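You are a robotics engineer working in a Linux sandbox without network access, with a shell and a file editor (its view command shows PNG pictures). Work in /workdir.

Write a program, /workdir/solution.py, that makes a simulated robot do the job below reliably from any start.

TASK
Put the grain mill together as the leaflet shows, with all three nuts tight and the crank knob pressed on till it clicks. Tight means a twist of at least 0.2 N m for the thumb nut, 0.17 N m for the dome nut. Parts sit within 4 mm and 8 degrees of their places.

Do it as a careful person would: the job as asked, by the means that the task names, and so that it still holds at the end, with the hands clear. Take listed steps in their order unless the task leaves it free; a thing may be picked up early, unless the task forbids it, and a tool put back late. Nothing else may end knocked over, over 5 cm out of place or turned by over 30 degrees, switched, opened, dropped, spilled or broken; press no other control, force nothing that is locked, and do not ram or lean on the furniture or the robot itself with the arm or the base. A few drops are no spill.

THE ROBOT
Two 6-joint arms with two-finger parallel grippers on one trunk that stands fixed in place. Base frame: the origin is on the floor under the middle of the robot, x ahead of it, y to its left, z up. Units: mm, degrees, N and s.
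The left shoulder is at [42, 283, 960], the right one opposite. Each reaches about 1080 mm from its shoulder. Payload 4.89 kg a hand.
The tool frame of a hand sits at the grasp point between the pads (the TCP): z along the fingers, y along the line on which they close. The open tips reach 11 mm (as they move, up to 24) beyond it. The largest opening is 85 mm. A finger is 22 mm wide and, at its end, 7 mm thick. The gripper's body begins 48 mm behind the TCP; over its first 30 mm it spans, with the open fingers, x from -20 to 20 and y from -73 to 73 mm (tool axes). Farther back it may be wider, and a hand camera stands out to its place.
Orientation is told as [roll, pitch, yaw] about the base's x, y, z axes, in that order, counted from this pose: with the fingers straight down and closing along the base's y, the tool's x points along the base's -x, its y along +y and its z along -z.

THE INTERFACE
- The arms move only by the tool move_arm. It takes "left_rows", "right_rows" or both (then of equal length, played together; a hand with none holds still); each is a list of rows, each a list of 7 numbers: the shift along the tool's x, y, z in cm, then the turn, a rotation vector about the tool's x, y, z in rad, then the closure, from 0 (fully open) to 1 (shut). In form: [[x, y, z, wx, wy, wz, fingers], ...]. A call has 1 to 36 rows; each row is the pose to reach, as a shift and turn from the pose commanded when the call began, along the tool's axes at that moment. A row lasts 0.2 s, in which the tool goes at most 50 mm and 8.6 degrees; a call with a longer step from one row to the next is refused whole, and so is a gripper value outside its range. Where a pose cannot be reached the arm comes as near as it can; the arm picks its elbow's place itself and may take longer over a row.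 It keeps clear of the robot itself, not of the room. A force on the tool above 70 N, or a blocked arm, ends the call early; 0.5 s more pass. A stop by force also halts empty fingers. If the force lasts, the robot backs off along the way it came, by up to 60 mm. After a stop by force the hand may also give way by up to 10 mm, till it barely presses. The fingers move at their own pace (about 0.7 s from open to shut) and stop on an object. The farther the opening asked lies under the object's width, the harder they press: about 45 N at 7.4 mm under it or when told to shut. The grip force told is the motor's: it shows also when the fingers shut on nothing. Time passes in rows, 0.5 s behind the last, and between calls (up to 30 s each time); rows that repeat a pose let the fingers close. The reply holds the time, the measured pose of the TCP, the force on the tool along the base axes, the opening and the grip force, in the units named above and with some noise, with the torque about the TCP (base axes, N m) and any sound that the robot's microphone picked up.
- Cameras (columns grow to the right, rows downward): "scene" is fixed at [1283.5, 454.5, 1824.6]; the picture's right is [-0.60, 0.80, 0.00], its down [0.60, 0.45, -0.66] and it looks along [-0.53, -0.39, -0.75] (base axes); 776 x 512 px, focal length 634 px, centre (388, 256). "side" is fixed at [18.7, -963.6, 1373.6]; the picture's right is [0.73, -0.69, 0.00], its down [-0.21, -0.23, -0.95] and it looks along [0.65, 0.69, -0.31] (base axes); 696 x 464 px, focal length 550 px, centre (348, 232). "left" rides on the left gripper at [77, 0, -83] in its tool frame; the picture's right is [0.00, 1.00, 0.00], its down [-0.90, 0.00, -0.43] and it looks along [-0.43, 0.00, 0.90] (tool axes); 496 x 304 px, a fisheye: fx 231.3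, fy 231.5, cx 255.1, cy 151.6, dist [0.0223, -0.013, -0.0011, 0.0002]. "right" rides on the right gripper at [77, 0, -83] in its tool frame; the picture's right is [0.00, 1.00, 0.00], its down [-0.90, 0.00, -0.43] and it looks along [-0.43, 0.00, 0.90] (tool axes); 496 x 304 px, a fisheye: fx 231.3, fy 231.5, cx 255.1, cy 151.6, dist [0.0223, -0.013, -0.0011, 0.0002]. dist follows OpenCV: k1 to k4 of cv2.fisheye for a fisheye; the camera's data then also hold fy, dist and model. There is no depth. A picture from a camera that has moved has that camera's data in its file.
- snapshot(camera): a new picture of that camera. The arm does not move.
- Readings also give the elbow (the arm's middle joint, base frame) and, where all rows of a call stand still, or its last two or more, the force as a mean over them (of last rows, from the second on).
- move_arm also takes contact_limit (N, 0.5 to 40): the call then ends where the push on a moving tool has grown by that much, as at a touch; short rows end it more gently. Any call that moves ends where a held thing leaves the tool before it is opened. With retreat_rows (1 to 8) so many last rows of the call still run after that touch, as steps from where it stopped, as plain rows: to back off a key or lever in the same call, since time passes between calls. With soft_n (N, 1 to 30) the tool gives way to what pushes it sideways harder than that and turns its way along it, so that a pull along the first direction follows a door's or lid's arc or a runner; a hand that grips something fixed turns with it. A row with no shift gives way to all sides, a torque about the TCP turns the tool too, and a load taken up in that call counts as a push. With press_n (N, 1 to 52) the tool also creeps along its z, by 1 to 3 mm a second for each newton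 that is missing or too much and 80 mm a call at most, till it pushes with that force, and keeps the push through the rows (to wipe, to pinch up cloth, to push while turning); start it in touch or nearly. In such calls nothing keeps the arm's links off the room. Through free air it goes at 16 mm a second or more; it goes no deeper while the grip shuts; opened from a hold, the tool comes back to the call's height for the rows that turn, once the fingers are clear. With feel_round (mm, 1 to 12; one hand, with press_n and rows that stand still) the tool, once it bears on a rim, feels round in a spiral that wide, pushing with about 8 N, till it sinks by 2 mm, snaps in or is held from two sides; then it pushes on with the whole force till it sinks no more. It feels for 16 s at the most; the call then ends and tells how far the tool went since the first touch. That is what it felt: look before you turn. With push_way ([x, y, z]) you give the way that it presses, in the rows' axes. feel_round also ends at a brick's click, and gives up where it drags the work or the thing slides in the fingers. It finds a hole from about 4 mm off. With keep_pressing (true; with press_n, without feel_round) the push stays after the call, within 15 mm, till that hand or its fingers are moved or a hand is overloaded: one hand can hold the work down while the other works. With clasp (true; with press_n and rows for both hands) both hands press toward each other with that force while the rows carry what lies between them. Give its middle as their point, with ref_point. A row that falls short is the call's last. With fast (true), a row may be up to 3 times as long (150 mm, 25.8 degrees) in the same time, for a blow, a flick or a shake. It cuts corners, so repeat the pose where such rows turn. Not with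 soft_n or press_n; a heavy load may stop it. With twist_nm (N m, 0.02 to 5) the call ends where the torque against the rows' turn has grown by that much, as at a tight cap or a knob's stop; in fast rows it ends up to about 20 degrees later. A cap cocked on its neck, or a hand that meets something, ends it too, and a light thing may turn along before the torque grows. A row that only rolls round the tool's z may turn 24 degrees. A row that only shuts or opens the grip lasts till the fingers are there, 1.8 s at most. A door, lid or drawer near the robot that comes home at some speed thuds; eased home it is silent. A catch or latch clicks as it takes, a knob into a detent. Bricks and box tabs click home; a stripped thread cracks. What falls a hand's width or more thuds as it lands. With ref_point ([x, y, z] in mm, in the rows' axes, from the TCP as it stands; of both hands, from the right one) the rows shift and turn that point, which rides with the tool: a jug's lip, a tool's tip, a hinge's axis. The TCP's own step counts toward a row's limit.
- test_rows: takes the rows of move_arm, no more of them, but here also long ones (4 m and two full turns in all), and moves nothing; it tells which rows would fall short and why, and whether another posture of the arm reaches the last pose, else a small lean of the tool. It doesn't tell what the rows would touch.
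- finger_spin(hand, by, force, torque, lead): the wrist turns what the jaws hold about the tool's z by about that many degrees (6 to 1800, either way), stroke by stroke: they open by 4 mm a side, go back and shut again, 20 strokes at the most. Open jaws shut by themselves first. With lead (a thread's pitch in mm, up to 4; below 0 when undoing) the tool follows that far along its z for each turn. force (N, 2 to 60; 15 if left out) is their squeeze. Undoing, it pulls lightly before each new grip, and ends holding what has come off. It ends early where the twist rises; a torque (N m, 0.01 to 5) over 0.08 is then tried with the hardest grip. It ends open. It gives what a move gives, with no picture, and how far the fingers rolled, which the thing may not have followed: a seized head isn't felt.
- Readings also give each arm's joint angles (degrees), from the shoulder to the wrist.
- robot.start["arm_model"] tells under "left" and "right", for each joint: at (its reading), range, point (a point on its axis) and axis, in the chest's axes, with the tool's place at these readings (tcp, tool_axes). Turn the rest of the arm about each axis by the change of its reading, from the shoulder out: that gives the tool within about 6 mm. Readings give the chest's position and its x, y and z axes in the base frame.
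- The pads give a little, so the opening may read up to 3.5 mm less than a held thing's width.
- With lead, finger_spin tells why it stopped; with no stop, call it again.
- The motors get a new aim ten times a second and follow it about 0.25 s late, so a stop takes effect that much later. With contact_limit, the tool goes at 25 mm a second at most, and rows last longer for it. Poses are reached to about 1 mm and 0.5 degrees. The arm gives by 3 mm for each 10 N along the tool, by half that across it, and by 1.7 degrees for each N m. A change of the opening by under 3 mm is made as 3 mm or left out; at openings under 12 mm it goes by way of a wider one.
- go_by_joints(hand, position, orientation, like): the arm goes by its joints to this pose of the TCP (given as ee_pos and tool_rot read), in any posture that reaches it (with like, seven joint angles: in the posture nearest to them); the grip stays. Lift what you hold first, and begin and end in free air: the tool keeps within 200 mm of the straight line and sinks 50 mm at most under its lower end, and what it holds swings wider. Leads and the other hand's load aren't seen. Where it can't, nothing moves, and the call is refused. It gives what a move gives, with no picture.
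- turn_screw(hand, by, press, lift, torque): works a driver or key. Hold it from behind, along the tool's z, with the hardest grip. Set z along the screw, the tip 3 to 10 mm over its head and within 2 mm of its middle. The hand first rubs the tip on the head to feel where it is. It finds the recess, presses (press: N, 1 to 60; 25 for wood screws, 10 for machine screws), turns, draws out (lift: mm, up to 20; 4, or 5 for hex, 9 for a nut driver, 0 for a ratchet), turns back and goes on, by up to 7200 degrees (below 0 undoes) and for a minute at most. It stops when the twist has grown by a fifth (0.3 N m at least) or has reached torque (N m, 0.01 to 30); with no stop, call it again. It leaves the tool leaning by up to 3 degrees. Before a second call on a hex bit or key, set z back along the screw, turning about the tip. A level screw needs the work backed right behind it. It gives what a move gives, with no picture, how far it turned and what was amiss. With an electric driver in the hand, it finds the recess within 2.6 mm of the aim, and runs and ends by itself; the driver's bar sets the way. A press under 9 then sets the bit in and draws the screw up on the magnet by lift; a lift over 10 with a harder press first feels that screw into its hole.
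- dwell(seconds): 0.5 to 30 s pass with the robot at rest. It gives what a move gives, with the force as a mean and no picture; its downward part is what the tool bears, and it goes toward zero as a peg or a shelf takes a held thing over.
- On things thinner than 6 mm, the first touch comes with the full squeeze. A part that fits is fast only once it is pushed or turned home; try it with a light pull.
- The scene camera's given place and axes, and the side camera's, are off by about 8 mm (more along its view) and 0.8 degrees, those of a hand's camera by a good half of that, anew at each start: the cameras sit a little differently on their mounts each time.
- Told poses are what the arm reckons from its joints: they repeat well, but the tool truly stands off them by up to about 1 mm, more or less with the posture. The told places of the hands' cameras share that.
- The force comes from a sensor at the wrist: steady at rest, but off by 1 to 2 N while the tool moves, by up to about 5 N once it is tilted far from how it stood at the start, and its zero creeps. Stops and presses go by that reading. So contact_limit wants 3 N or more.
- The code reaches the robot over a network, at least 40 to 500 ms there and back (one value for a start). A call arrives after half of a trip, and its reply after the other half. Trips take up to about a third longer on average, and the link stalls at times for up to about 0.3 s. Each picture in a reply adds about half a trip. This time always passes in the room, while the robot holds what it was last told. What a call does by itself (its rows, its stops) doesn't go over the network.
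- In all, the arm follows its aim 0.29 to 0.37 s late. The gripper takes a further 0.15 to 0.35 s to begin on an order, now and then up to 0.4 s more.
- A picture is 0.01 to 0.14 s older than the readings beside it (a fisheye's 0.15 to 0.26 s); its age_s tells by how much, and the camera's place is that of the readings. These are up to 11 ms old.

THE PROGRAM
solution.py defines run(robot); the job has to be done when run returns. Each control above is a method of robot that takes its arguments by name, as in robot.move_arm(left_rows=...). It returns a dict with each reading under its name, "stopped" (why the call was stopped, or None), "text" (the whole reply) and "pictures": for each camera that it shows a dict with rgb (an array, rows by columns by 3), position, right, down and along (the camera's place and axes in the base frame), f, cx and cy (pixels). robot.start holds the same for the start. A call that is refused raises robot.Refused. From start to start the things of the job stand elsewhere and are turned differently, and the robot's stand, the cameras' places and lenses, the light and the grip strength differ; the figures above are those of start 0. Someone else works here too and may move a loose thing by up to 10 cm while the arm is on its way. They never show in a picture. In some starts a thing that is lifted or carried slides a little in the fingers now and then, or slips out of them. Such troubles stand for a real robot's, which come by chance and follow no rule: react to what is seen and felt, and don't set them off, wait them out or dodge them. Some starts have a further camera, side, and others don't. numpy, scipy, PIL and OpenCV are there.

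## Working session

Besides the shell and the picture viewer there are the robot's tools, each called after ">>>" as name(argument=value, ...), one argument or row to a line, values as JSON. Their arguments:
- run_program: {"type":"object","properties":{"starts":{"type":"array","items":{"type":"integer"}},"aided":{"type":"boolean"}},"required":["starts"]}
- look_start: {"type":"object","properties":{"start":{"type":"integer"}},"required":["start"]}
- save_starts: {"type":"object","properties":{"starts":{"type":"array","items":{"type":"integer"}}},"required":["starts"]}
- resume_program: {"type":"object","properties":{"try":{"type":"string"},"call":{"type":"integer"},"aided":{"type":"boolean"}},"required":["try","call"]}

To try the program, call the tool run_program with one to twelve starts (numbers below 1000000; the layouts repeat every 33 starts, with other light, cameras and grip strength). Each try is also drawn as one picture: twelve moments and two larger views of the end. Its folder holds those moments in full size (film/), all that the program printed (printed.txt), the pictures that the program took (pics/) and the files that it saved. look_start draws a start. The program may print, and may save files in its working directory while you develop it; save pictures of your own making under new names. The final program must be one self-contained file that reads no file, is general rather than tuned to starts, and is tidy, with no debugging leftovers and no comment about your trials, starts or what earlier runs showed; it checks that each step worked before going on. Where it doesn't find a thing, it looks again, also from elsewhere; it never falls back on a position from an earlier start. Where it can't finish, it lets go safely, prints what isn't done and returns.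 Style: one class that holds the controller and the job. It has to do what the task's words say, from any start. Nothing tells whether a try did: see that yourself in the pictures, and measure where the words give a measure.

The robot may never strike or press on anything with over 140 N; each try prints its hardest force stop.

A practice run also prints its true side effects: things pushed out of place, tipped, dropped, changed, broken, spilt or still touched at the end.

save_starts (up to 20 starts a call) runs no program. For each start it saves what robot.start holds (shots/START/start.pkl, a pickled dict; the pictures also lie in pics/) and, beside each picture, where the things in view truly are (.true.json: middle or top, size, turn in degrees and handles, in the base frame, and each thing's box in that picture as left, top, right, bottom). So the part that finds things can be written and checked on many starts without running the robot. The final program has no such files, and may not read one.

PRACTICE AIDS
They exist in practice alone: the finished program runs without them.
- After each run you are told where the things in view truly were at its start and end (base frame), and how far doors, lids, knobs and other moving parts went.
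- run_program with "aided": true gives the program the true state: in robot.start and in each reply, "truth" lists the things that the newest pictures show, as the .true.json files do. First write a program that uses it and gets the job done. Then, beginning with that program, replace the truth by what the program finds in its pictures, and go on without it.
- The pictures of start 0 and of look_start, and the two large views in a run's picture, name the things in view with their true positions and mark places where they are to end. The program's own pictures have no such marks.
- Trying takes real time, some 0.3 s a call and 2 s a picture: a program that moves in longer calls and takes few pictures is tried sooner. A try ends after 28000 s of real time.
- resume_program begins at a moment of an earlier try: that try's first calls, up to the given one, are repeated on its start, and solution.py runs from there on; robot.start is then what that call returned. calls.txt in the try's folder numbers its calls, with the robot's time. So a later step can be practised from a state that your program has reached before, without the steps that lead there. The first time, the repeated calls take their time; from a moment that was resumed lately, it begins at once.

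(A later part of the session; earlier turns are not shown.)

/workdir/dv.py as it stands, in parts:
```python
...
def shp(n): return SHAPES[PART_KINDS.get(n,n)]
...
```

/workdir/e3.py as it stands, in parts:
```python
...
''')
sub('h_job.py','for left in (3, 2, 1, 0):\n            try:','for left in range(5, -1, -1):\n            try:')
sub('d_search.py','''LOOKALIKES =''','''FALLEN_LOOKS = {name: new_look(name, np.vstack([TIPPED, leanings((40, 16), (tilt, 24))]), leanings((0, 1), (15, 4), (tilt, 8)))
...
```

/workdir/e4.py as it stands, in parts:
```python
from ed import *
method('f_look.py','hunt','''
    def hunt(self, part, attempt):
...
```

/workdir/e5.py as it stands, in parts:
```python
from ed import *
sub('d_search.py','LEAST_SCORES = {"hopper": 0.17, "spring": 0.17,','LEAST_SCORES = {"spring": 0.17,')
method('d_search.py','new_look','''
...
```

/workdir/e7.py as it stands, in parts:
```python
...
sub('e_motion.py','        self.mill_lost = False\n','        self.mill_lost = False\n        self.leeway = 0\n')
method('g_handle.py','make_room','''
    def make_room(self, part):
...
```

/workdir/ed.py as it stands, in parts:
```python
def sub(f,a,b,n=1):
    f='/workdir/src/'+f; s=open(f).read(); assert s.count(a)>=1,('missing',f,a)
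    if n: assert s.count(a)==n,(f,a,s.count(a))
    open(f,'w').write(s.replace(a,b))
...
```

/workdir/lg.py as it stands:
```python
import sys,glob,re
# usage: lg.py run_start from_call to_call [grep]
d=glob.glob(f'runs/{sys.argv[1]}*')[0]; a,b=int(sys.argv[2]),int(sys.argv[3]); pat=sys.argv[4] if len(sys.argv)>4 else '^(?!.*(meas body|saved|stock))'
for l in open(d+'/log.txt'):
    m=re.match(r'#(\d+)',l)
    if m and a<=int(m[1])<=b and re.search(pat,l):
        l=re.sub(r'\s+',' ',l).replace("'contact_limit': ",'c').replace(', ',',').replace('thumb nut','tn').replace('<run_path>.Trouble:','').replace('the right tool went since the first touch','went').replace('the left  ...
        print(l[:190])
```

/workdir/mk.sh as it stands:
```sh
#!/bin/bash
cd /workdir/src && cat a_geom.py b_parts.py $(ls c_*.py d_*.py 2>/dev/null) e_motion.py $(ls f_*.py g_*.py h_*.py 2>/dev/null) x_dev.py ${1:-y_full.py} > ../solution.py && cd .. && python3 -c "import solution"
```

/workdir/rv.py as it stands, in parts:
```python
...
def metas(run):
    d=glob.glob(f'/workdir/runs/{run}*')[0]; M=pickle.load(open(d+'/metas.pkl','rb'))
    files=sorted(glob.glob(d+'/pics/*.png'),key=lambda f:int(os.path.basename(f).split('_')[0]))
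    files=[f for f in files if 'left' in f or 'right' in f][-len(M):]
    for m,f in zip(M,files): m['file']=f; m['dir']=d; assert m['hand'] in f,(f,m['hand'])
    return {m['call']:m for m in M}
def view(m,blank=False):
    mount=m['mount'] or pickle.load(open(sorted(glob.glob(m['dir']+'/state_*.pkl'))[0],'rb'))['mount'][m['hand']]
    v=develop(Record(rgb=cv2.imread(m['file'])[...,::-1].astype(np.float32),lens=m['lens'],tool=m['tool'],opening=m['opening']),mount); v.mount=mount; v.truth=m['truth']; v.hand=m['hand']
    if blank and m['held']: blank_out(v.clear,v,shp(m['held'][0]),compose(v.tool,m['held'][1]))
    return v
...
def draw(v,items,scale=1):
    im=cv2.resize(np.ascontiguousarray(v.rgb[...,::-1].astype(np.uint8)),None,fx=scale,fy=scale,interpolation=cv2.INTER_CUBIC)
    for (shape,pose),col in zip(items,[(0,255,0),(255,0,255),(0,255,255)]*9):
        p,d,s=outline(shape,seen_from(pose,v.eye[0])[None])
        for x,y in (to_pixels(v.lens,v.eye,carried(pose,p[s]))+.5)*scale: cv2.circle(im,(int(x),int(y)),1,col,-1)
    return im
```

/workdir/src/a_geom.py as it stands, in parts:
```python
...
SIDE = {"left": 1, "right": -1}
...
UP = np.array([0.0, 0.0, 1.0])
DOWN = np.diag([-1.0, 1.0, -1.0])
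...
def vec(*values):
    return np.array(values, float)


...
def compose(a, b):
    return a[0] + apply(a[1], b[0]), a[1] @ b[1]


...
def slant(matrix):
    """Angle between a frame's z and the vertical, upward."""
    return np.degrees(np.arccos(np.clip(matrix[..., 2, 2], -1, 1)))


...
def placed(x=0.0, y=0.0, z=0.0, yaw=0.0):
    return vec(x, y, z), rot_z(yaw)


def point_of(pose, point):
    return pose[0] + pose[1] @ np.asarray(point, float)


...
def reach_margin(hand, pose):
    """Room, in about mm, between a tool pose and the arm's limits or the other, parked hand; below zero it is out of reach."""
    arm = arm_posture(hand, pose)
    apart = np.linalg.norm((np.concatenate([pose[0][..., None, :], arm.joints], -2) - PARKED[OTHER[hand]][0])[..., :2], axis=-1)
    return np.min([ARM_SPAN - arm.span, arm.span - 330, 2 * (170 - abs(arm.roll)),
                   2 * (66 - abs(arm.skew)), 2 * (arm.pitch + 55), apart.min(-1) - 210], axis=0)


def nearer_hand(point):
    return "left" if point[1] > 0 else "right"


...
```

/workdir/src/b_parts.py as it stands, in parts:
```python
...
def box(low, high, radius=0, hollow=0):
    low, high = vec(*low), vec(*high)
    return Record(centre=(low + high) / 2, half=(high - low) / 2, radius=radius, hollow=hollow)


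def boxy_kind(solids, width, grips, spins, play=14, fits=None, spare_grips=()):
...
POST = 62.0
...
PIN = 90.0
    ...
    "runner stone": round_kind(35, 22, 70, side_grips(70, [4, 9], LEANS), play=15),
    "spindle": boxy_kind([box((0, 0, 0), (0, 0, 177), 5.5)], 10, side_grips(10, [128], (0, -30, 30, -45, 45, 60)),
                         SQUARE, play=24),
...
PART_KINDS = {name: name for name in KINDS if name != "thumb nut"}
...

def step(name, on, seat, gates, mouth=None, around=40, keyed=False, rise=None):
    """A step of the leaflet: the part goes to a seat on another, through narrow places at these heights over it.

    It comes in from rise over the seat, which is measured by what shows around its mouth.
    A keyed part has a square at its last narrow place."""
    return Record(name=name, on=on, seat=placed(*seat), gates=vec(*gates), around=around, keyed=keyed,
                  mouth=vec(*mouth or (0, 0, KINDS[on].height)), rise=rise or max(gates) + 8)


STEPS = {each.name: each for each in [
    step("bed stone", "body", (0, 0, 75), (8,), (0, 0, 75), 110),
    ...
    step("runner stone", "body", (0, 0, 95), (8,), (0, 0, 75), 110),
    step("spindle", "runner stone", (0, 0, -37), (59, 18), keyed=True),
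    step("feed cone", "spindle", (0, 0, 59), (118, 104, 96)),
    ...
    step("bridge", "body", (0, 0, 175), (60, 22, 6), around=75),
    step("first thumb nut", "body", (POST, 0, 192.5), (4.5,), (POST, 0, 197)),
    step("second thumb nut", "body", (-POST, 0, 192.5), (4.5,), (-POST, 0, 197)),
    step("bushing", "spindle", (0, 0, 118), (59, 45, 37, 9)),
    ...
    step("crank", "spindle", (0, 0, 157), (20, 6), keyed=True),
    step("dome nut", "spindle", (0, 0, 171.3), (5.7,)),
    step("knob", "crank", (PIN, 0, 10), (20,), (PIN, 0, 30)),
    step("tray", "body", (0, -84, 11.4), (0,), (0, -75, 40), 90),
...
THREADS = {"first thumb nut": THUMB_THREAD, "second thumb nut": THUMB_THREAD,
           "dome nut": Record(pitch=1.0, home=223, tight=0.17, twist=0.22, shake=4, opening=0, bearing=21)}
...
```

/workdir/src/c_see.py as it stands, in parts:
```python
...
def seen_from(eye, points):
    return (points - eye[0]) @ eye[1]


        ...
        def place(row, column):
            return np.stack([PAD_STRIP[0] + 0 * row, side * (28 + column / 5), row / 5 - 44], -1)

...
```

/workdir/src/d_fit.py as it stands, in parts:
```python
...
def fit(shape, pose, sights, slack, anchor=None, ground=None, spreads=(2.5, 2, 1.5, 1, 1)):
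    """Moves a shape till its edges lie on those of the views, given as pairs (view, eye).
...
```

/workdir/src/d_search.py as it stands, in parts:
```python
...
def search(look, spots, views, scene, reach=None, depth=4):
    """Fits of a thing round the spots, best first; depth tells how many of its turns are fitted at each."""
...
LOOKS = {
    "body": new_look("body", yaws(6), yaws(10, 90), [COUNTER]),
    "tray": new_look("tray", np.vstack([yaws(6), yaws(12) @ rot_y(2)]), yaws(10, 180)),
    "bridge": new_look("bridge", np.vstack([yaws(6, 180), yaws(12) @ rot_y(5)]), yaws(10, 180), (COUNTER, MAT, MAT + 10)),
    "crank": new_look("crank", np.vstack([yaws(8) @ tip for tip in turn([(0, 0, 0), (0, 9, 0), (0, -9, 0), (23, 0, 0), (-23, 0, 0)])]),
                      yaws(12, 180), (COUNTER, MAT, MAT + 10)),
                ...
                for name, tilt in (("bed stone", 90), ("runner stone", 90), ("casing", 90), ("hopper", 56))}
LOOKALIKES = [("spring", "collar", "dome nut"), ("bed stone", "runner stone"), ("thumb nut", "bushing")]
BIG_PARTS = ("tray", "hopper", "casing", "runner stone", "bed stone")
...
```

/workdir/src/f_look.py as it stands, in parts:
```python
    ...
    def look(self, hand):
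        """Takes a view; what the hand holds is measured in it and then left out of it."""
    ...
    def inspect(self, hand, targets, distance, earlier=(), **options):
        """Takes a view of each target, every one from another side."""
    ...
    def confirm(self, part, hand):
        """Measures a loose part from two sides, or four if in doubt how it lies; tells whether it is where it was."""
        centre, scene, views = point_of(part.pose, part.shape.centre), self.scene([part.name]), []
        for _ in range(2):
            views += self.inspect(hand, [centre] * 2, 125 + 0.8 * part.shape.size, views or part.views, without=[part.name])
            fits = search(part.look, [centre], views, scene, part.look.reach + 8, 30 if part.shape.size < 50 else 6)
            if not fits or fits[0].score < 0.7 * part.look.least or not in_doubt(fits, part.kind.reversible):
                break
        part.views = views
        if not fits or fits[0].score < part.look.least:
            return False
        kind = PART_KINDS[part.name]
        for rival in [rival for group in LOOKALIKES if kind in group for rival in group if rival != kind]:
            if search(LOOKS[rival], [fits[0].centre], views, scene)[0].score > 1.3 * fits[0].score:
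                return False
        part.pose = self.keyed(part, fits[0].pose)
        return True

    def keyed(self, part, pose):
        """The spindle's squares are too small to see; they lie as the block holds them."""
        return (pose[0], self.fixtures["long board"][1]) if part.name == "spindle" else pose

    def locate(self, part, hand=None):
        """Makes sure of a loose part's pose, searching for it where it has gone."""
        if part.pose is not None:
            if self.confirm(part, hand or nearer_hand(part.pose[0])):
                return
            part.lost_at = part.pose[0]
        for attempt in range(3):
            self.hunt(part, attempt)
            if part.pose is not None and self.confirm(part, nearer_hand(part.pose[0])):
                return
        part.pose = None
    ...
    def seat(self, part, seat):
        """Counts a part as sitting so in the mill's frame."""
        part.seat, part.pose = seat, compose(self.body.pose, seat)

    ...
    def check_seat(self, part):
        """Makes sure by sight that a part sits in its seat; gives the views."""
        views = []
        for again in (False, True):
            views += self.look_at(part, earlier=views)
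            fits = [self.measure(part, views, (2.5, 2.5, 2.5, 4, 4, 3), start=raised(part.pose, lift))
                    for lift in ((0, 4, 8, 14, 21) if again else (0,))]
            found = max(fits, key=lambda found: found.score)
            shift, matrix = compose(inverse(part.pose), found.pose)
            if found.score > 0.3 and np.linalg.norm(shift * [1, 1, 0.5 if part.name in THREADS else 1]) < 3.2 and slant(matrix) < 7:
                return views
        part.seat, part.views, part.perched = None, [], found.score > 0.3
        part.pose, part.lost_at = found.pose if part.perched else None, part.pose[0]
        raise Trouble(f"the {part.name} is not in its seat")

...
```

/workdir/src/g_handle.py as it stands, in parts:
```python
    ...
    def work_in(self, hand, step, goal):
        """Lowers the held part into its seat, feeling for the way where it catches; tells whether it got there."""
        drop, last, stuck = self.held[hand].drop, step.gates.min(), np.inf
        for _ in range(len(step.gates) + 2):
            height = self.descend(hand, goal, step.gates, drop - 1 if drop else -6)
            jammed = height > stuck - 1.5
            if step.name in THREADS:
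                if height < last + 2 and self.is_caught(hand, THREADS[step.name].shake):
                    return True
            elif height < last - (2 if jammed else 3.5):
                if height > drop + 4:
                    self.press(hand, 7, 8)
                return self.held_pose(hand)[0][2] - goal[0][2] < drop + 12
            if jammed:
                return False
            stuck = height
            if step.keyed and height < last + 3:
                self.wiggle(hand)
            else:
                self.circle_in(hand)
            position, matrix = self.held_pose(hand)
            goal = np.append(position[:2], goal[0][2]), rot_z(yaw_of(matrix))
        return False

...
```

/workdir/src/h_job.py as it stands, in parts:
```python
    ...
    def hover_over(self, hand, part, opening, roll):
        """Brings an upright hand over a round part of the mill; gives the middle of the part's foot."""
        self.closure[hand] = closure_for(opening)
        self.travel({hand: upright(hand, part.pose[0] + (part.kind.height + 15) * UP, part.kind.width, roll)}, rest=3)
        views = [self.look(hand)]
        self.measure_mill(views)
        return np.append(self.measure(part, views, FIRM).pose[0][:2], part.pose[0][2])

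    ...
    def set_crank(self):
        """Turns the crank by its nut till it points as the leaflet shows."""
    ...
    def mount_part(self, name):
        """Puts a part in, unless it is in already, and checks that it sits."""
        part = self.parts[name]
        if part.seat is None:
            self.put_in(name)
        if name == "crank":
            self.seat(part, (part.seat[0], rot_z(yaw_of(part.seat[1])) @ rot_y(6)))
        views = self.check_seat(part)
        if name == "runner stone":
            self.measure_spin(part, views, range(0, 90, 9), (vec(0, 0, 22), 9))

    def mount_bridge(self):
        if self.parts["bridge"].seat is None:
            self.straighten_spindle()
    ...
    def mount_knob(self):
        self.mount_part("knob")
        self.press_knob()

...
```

```bash
cd /workdir; export OMP_NUM_THREADS=1; cat > sp1.py <<'E'
from rv import *
import re
rows=[];ims=[]
for d in sorted(glob.glob('runs/03[2-6]_*')):
    run=os.path.basename(d)
    try: M=metas(run)
    except Exception as e: print(run,'x',str(e)[:40]); continue
    for c,m in M.items():
        if m['held'] and m['held'][0]=='spindle':
            t=m['truth'].get('spindle'); pose=compose(m['tool'],m['held'][1])
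            cen=point_of(pose,shp('spindle').centre)
            print(run,c,m['hand'],'op',m['opening'],'lean',round(float(slant(m['tool'][1]@DOWN))),t and (np.round(cen-t['centre'],1),t['tilt']))
            if len(ims)<8 and (run.endswith(('162','121','110','133')) ):
                v=view(m); ims.append(draw(v,[(shp('spindle'),pose)],2)[100:608,380:640])
cv2.imwrite('v_sp.png',np.hstack(ims))
E
python3 sp1.py 2>&1 | tail -90
```

```text
033_start66 114 left op 9.9 lean 30 (array([ 1. , -1. , -0.2]), 0)
033_start66 116 left op 9.9 lean 30 (array([ 1.6, -0.6, -0.6]), 0)
033_start68 134 left op 10.0 lean 0 (array([ 0.5, -0.6,  0. ]), 0)
033_start68 136 left op 10.0 lean 0 (array([ 0.3, -0.6, -0.4]), 1)
033_start69 118 left op 10.0 lean 0 (array([ 0.4, -0.5,  0.5]), 0)
033_start69 120 left op 10.0 lean 1 (array([ 0.5, -0.1,  0. ]), 1)
033_start76 114 left op 10.1 lean 30 (array([-0. , -0.2,  0.6]), 1)
033_start76 116 left op 10.1 lean 30 (array([-0.2, -0.3, -0. ]), 1)
034_start107 128 left op 9.9 lean 30 (array([ 0.7,  1.3, -0.6]), 0)
034_start107 130 left op 9.9 lean 30 (array([ 1. ,  1.1, -0.3]), 1)
034_start110 125 left op 10.0 lean 30 (array([-0.4, -0.3,  0.8]), 0)
034_start110 127 left op 10.0 lean 30 (array([-0.3, -0.2,  1.2]), 1)
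034_start113 131 left op 10.1 lean 0 (array([0.6, 0.9, 1.2]), 0)
034_start113 133 left op 10.1 lean 0 (array([0.4, 0.6, 1.5]), 0)
034_start115 101 left op 10.1 lean 30 (array([-0.8,  0.2,  0.2]), 0)
034_start115 103 left op 10.1 lean 30 (array([-0.5, -0.1,  0.2]), 0)
034_start117 127 left op 10.0 lean 20 (array([-0.6,  0.3,  1.2]), 20)
034_start117 129 left op 10.0 lean 0 (array([-0.9,  0.3,  1.3]), 1)
034_start120 114 left op 9.9 lean 30 (array([ 1.3,  0.7, -0.1]), 0)
034_start120 116 left op 9.9 lean 30 (array([ 1.4,  0.1, -0.4]), 0)
034_start122 118 left op 10.0 lean 0 (array([ 1.7, -0.4,  0.6]), 0)
034_start122 120 left op 10.0 lean 0 (array([ 1.2, -0.3,  0.7]), 0)
035_start121 x [Errno 2] No such file or directory: '/w
036_start110 122 left op 10.0 lean 30 (array([ 0.4, -0.4,  1.3]), 0)
036_start110 124 left op 10.0 lean 30 (array([-0.5,  0.3,  1. ]), 0)
036_start121 135 left op 10.0 lean 0 (array([ 1.5,  0.1, -0.3]), 0)
036_start121 137 left op 10.0 lean 0 (array([ 1. , -0.3, -0.1]), 0)
036_start133 124 left op 10.1 lean 30 (array([ 2.1, -0.4, -2.1]), 0)
036_start133 126 left op 10.1 lean 30 (array([ 1.7, -1.2, -1.8]), 0)
036_start138 105 left op 9.9 lean 30 (array([-1. , -0.2,  0.1]), 0)
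036_start138 107 left op 9.9 lean 30 (array([-0.3,  0. ,  0.3]), 0)
036_start149 135 left op 9.9 lean 0 (array([3.2, 0.6, 0.2]), 0)
036_start149 137 left op 9.9 lean 0 (array([2.6, 0.9, 0.7]), 0)
036_start151 134 left op 10.0 lean 30 (array([ 0.5, -0.2, -0.1]), 1)
036_start151 136 left op 10.0 lean 30 (array([ 0.8, -0. ,  0.1]), 1)
036_start158 119 left op 10.1 lean 30 (array([ 1.4, -0.7,  1. ]), 0)
036_start158 121 left op 10.1 lean 30 (array([ 1.8, -0.7,  1.4]), 1)
036_start160 119 left op 9.9 lean 0 (array([-0.7,  0.8,  1.8]), 0)
036_start160 121 left op 9.9 lean 1 (array([0.2, 0.1, 1.2]), 0)
036_start162 119 left op 6.8 lean 30 (array([-1.4, -0.9, 29. ]), 1)
036_start162 121 left op 6.8 lean 30 (array([-0.7, -0.3, 29.8]), 0)
036_start162 130 left op 6.8 lean 30 (array([ 0.8, -0.6, 29.1]), 1)
036_start162 132 left op 6.8 lean 30 (array([ 0.5, -0.5, 28.6]), 1)
036_start162 141 left op 6.8 lean 30 (array([ 0.6, -1.2, 28.3]), 1)
036_start162 143 left op 6.8 lean 30 (array([ 0.5, -0.9, 28.8]), 1)
036_start163 101 left op 10.0 lean 0 (array([-0.3, -0. ,  1.7]), 1)
036_start163 103 left op 10.0 lean 1 (array([0.1, 0.2, 1.3]), 1)
036_start164 117 left op 10.0 lean 0 (array([0.4, 0.6, 0.6]), 0)
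036_start164 119 left op 10.0 lean 0 (array([0.6, 0.5, 1.1]), 0)
```

View /workdir/v_sp.png

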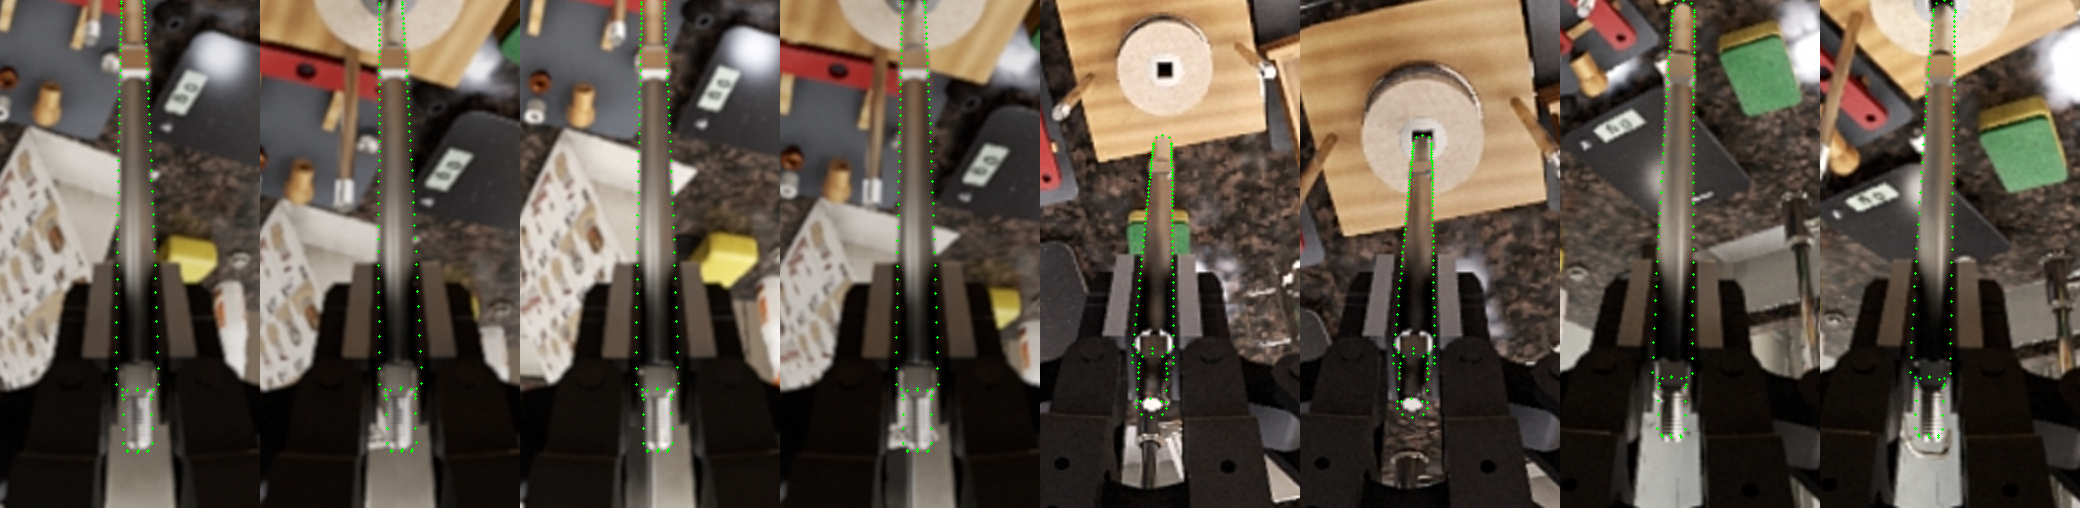

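```bash
cd /workdir; export OMP_NUM_THREADS=1; cat > e50.py <<'E'
from ed import *
# look-alikes
sub('f_look.py','''        if not fits or fits[0].score < part.look.least:
            return False
        kind = PART_KINDS[part.name]
        for rival in [rival for group in LOOKALIKES if kind in group for rival in group if rival != kind]:
            if search(LOOKS[rival], [fits[0].centre], views, scene)[0].score > 1.3 * fits[0].score:
                return False
        part.pose = self.keyed(part, fits[0].pose)
        return True
''','''        if not fits or fits[0].score < part.look.least:
            return False
        if any(self.mixed_up(part, fits[0], other) for other in self.parts.values()
               if other.seat is None and {PART_KINDS[part.name], PART_KINDS[other.name]} in LOOKALIKES):
            return False
        part.pose = self.keyed(part, fits[0].pose)
        return True

    def mixed_up(self, part, found, other):
        """Whether what was found for a part is rather another one that looks alike; if so, the two trade places."""
        rival = search(other.look, [found.centre], part.views, self.scene([part.name]))[0]
        if rival.score < 1.3 * found.score:
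            return False
        if other.pose is not None:
            spot, scene = point_of(other.pose, other.shape.centre), self.scene([other.name])
            views = self.inspect(nearer_hand(spot), [spot] * 2, 125 + 0.8 * other.shape.size, without=[other.name])
            mine, theirs = (max([0.2] + [fit.score for fit in search(each.look, [spot], views, scene)]) for each in (part, other))
            if rival.score * mine < found.score * theirs:
                return False
            part.pose = other.pose
        other.pose = rival.pose
        return True
''')
sub('d_search.py','''LOOKALIKES = [("spring", "collar", "dome nut"), ("bed stone", "runner stone"), ("thumb nut", "bushing")]''',
'''LOOKALIKES = [{"spring", "collar"}, {"spring", "dome nut"}, {"collar", "dome nut"}, {"bed stone", "runner stone"},
              {"thumb nut", "bushing"}]''')
# seats
sub('f_look.py','''        """Makes sure by sight that a part sits in its seat; gives the views."""''','''        """Makes sure by sight that a part sits in its seat; gives the views and the pose seen in them."""''')
sub('f_look.py','''            if found.score > 0.3 and np.linalg.norm(shift * [1, 1, 0.5 if part.name in THREADS else 1]) < 3.2 and slant(matrix) < 7:
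                return views
''','''            if found.score > 0.3 and np.linalg.norm(shift / STEPS[part.name].slop) < 1 and slant(matrix) < 7:
                return views, found.pose
''')
sub('b_parts.py','''def step(name, on, seat, gates, mouth=None, around=40, keyed=False, rise=None):''','''def step(name, on, seat, gates, mouth=None, around=40, keyed=False, rise=None, slop=(3.2, 3.2, 3.2)):''')
sub('b_parts.py','''    A keyed part has a square at its last narrow place."""
    return Record(name=name, on=on, seat=placed(*seat), gates=vec(*gates), around=around, keyed=keyed,
''','''    A keyed part has a square at its last narrow place. Slop tells how far from its seat the part may be seen."""
    return Record(name=name, on=on, seat=placed(*seat), gates=vec(*gates), around=around, keyed=keyed, slop=slop,
''')
sub('b_parts.py','''STEPS = {each''','''ON_THREAD = (3.2, 3.2, 6.4)
STEPS = {each''')
sub('b_parts.py','(POST, 0, 197)),','(POST, 0, 197), slop=ON_THREAD),')
sub('b_parts.py','(-POST, 0, 197)),','(-POST, 0, 197), slop=ON_THREAD),')
sub('b_parts.py','(5.7,)),','(5.7,), slop=ON_THREAD),')
sub('b_parts.py','(20,), (PIN, 0, 30)),','(20,), (PIN, 0, 30), slop=(9, 9, 4.5)),')
sub('b_parts.py','(59, 18), keyed=True),','(59, 18), keyed=True, rise=100),')
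sub('b_parts.py','boxy_kind([box((0, 0, 0), (0, 0, 177), 5.5)]','boxy_kind([box((0, 0, -15), (0, 0, 177), 5.5)]')
sub('h_job.py','''        views = self.check_seat(part)
''','''        views, seen = self.check_seat(part)
''')
sub('h_job.py','''(vec(0, 0, 22), 9))
''','''(vec(0, 0, 22), 9))
        if name == "knob":
            self.seat(part, placed(*seen_from(self.body.pose, seen[0])[:2], part.seat[0][2]))
''')
sub('h_job.py','''        self.mount_part("knob")
''','''        over = point_of(self.parts["crank"].pose, (PIN, 0, 92)), DOWN
        if max(reach_margin(hand, over) for hand in SIDE) < 8:
            self.set_crank()
        self.mount_part("knob")
''')
sub('h_job.py','(part.kind.height + 15) * UP','(part.kind.height + 12) * UP')
# spindle
sub('g_handle.py','''        """Lowers the held part into its seat, feeling for the way where it catches; tells whether it got there."""''',
'''        """Lowers the held part into its seat, feeling for the way where it catches; tells whether it got there.

        The spindle can slide far in the fingers unseen, so where it stops inside its hole, it may well be home."""''')
sub('g_handle.py','''            if jammed:
                return False
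            stuck = height
            if step.keyed and height < last + 3:
''','''            inside = step.keyed and height < step.gates.max() - 4
            if jammed:
                return inside and step.name == "spindle"
            stuck = height
            if inside:
''')
E
python3 e50.py; grep -n "check_seat" src/*.py; ./mk.sh; cat mall.sh; grep -n "162" -r runs/036_start162/log.txt | head -1; python3 lg.py 036_start162 110 128 | cut -c1-200
```

```text
src/f_look.py:309:    def check_seat(self, part):
src/h_job.py:291:        views, seen = self.check_seat(part)
src/h_job.py:305:        self.check_seat(self.parts[name])
src/h_job.py:310:        self.check_seat(self.parts["dome nut"])
export OMP_NUM_THREADS=1; rm -f /tmp/fail_*; (python3 mock.py 'range(33,66,2)' > o0.txt 2>&1 &  python3 mock.py 'range(34,66,2)' > o1.txt 2>&1; wait); cat o0.txt o1.txt | sort -n
10:#27 t74  stock bridge [750.0, -162.0, 933.0] err [-0.4, 0.6, 0.4] tilt 0/0 yaw -180/0
#112 t314 confirm spindle True 2 0.32 err [-0.9,-0.3,0.5] tilt 0/0 yaw -1/-91 
#114 t320 plan plan_step left -2.6 cost 2.0 play 24 tilt 30 drop 0 err [-1.1,-0.4,1.3] tilt 0/0 yaw -1/-91 
#115 t323 l {c8} [-279.7,120.6,163.3] F [-0.3,0.6,-1.4] Mz -0.05 op 34.0 0.1 q 0 
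#119 t332 gauge [-0.0,0.1,-0.0] [-0.2,0.0,0.1] 0.42 err [-1.4,-0.8,29.0] tilt 0/1 yaw -22/-112 
#119 t332 meas runner stone focus 1 0.61 [-0.4,-0.0,-0.0] [0.0,-0.0,0.0] err [0.2,0.2,-0.0] tilt 0/0 yaw -22/-113 
#121 t335 gauge [0.0,0.2,-0.0] [-0.3,-0.0,0.2] 0.53 err [-0.7,-0.3,29.8] tilt 0/0 yaw -22/-112 
#121 t335 meas runner stone focus 2 0.65 [-0.2,-0.1,-0.0] [0.0,0.0,-0.0] err [0.4,0.1,0.0] tilt 0/0 yaw -22/-113 
#122 t340 l {c5} [0.3,0.0,86.8] F [-0.2,0.4,-0.5] Mz -0.05 op 6.8 44.1 q 3 STOP 15 (left) 
#123 t344 l {'press_n': 1.4} [0.6,0.7,87.0] F [-0.6,0.8,0.8] Mz -0.08 op 6.8 43.6 q 3 
#124 t350 l {'press_n': 1.4} [0.5,0.7,86.9] F [-0.5,0.6,-0.9] Mz -0.05 op 6.8 43.1 q 3 
#125 t356 l {'press_n': 1.4} [0.1,0.9,86.8] F [0.4,0.6,1.1] Mz -0.07 op 6.8 43.6 q 3 
#126 t364 l {'press_n': 1.4} [0.2,0.8,86.6] F [0.3,0.3,0.7] Mz -0.04 op 6.8 44.3 q 3 
#127 t366 l {c5} [0.2,0.8,86.6] F [-0.7,1.1,0.6] Mz -0.07 op 6.8 43.8 q 3 STOP 3 (left) 
```

```bash
cd /workdir; export OMP_NUM_THREADS=1; bash mall.sh 2>&1 | cut -c1-220
```

```text
0 cpu16 t1430 n395 p154 MOVE[-52.0, 8.0]-91 SHIFT[-60.0, -167.0, 15.0]w30t90 knob:r-8/t8 {}
1 cpu12 t1383 n386 p149 MOVE[-2.0, 4.0]-93 collar:r-21/t14 knob:r-18/t22 {}
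2 cpu19 t1459 n400 p160 missing spring MOVE[-13.0, 19.0]-90 MOVE[0.0, 0.0]-86 SHIFT[-20.0, 580.0, 8.0]w5t0 tray:l-0/t0 {}
3 cpu15 t1371 n377 p147 SHIFT[-10.0, 510.0, 9.0]w30t0 feed co:r-8/t10 spring:r-20/t15 feed co:l-15/t30 {}
4 cpu13 t1383 n384 p149 MOVE[2.0, 4.0]-12 collar:r-16/t15 {}
5 cpu14 t1405 n386 p149 MOVE[1.0, 3.0]-91 {}
6 cpu12 t1327 n368 p141 spring:r-16/t28 feed co:r-16/t45 {}
7 cpu12 t1376 n386 p151 MOVE[-5.0, 12.0]2 {}
8 cpu17 t1406 n389 p154 MOVE[-30.0, 13.0]-5 SHIFT[-20.0, 580.0, 10.0]w5t0 tray:l-0/t1 {}
9 cpu12 t1378 n383 p149 MOVE[2.0, 12.0]3 {}
10 cpu13 t1385 n384 p149 MOVE[-42.0, 14.0]0 crank:r-28/t30 {}
11 cpu37 t1435 n394 p154 MOVE[11.0, 5.0]5 SHIFT[-18.0, 531.0, 9.0]w8t0 crank:l-0/t0 knob:r-21/t18 {}
12 cpu12 t1385 n386 p150 MOVE[1.0, 10.0]80 {}
13 cpu12 t1358 n377 p148 MOVE[-28.0, 8.0]-13 knob:r-21/t25 {}
14 cpu36 t1402 n388 p151 SHIFT[79.0, 688.0, 8.0]w8t0 crank:l-1/t0 {}
15 cpu12 t1352 n381 p149 missing spring MOVE[1.0, 15.0]-12 {}
16 cpu15 t1394 n386 p147 SHIFT[-70.0, -204.0, 15.0]w47t90 knob:r-12/t9 {}
17 cpu12 t1431 n398 p157 MOVE[-3.0, 16.0]-90 MOVE[0.0, 0.0]-85 {}
18 cpu12 t1380 n374 p145 collar:r-41/t36 knob:r-20/t16 {}
19 cpu12 t1422 n396 p155 MOVE[-1.0, 23.0]-90 MOVE[0.0, 0.0]-90 {}
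20 cpu12 t1332 n372 p143 {}
21 cpu18 t1419 n396 p154 MOVE[37.0, 1.0]-1 SHIFT[-60.0, -100.0, 18.0]w20t90 collar:r-15/t15 collar:r-19/t30 {}
22 cpu20 t1456 n401 p160 MOVE[-4.0, 25.0]2 SHIFT[-70.0, -180.0, 0.0]w23.5t0 dome nu:r-8/t15 SHIFT[40.0, -54.0, 23.0]w21t90 knob:r-27/t19 {}
24 cpu13 t1394 n386 p149 MOVE[-0.0, 9.0]-10 collar:r-15/t15 {}
25 cpu12 t1360 n375 p143 {}
27 cpu13 t1381 n385 p148 MOVE[3.0, 12.0]7 {}
28 cpu11 t1385 n378 p148 MOVE[-91.0, 33.0]100 knob:r-23/t25 {}
29 cpu12 t1369 n383 p149 MOVE[1.0, 13.0]-9 {}
```

```bash
cd /workdir; export OMP_NUM_THREADS=1; tail -3 o0.txt o1.txt | cut -c1-200; sed -n 1,200p mock.py | tail -40; ls views | tr '\n' ' '
```

```text
    def look(s,h): s.pics+=1; s.robot.t+=.7; return Record(eye=compose(s.pose(h),EYE))
    def confirm(s,part,hand):
        part.views=s.inspect(hand,[point_of(part.pose,part.shape.centre)]*2,125+.8*part.shape.size,part.views,without=[part.name])
        if len(part.views)<2: s.robot.worst['views:'+part.name]=len(part.views)
        return True
    def look_at(s,part,*a,**k):
        v=super().look_at(part,*a,**k)
        if len(v)<2: s.robot.worst['seatviews:'+part.name]=len(v)
        return v
    def measure_spin(s,part,*a): s.seat(part,placed(*part.seat[0],yaw_of(part.seat[1])))
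    def press_tight(s,*a): super().press_tight(*a); return 1
    def still_there(s,plan): s.look(plan.hand); return True
    def is_caught(s,hand,shake): return True
    def reach_for(s,step,planner):
        p=super().reach_for(step,planner)
        if not p: return p
        s.robot.width=p.grip.width
        if planner.__name__=='plan_move': s.plans.append(f'SHIFT{r1(p.goal[0]-s.fixtures["small board"][0],0)}w{p.grip.width}t{slant(p.goal[1]):.0f}')
        if p.score<-14 or planner.__name__=='plan_move': s.plans.append(f"{step.name[:7]}:{p.hand[0]}{p.score:.0f}/t{slant(compose(p.start,p.grip.pose)[1]@DOWN):.0f}")
        return p
    def descend(s,hand,goal,gates,lowest):
        return super().descend(hand,goal,gates,s.held[hand].drop if lowest!=-4 else 0)
    def carry_mill(s,goal):
        s.plans.append(f'MOVE{r1(goal[0][:2]-s.body.pose[0][:2],0)}{wrap(yaw_of(goal[1])-yaw_of(s.body.pose[1])):.0f}'); super().carry_mill(goal)
    def attempt(s,action,*a):
        s.what=(a[0] if a else action.__name__)
        try: action(*a)
        except (Trouble,Refused) as e:
            s.plans.append(f'!!{s.what}: {e} @'+'>'.join(f.name for f in traceback.extract_tb(e.__traceback__)[2:-1]))
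            pickle.dump({k:v for k,v in s.__dict__.items() if k!='robot'},open(f'/tmp/fail_{s.st%33}_{s.what[:5]}.pkl','wb'))
            if 'grip' in str(e) and s.what in STEPS:
                part=s.parts[s.what]; seat=compose(inverse(s.body.pose),s.seat_of(STEPS[s.what])); s.seat(part,seat)
            else: raise Trouble('x')
S.front_signs=lambda view,pose: (abs(wrap(yaw_of(pose[1])-J.true_yaw))<5,)*2
for st in [] if __name__!='__main__' else eval(sys.argv[1]) if len(sys.argv)>1 else sorted(F):
    if st not in F: continue
    r=Robot(); J=j=Mock(r); r.job=j; j.st=st; t=time.process_time()
    try: j.run()
    except Exception: traceback.print_exc(limit=-3)
    print(st%33,f'cpu{time.process_time()-t:.0f} t{r.t:.0f} n{r.n} p{j.pics}',*j.plans,r.worst,flush=True)
33.pkl 34.pkl 35.pkl 36.pkl 37.pkl 38.pkl 39.pkl 40.pkl 41.pkl 42.pkl 43.pkl 44.pkl 45.pkl 46.pkl 47.pkl 48.pkl 49.pkl 50.pkl 51.pkl 52.pkl 53.pkl 54.pkl 55.pkl 57.pkl 58.pkl 60.pkl 61.pkl 62.pkl tail: option used in invalid context -- 3
```

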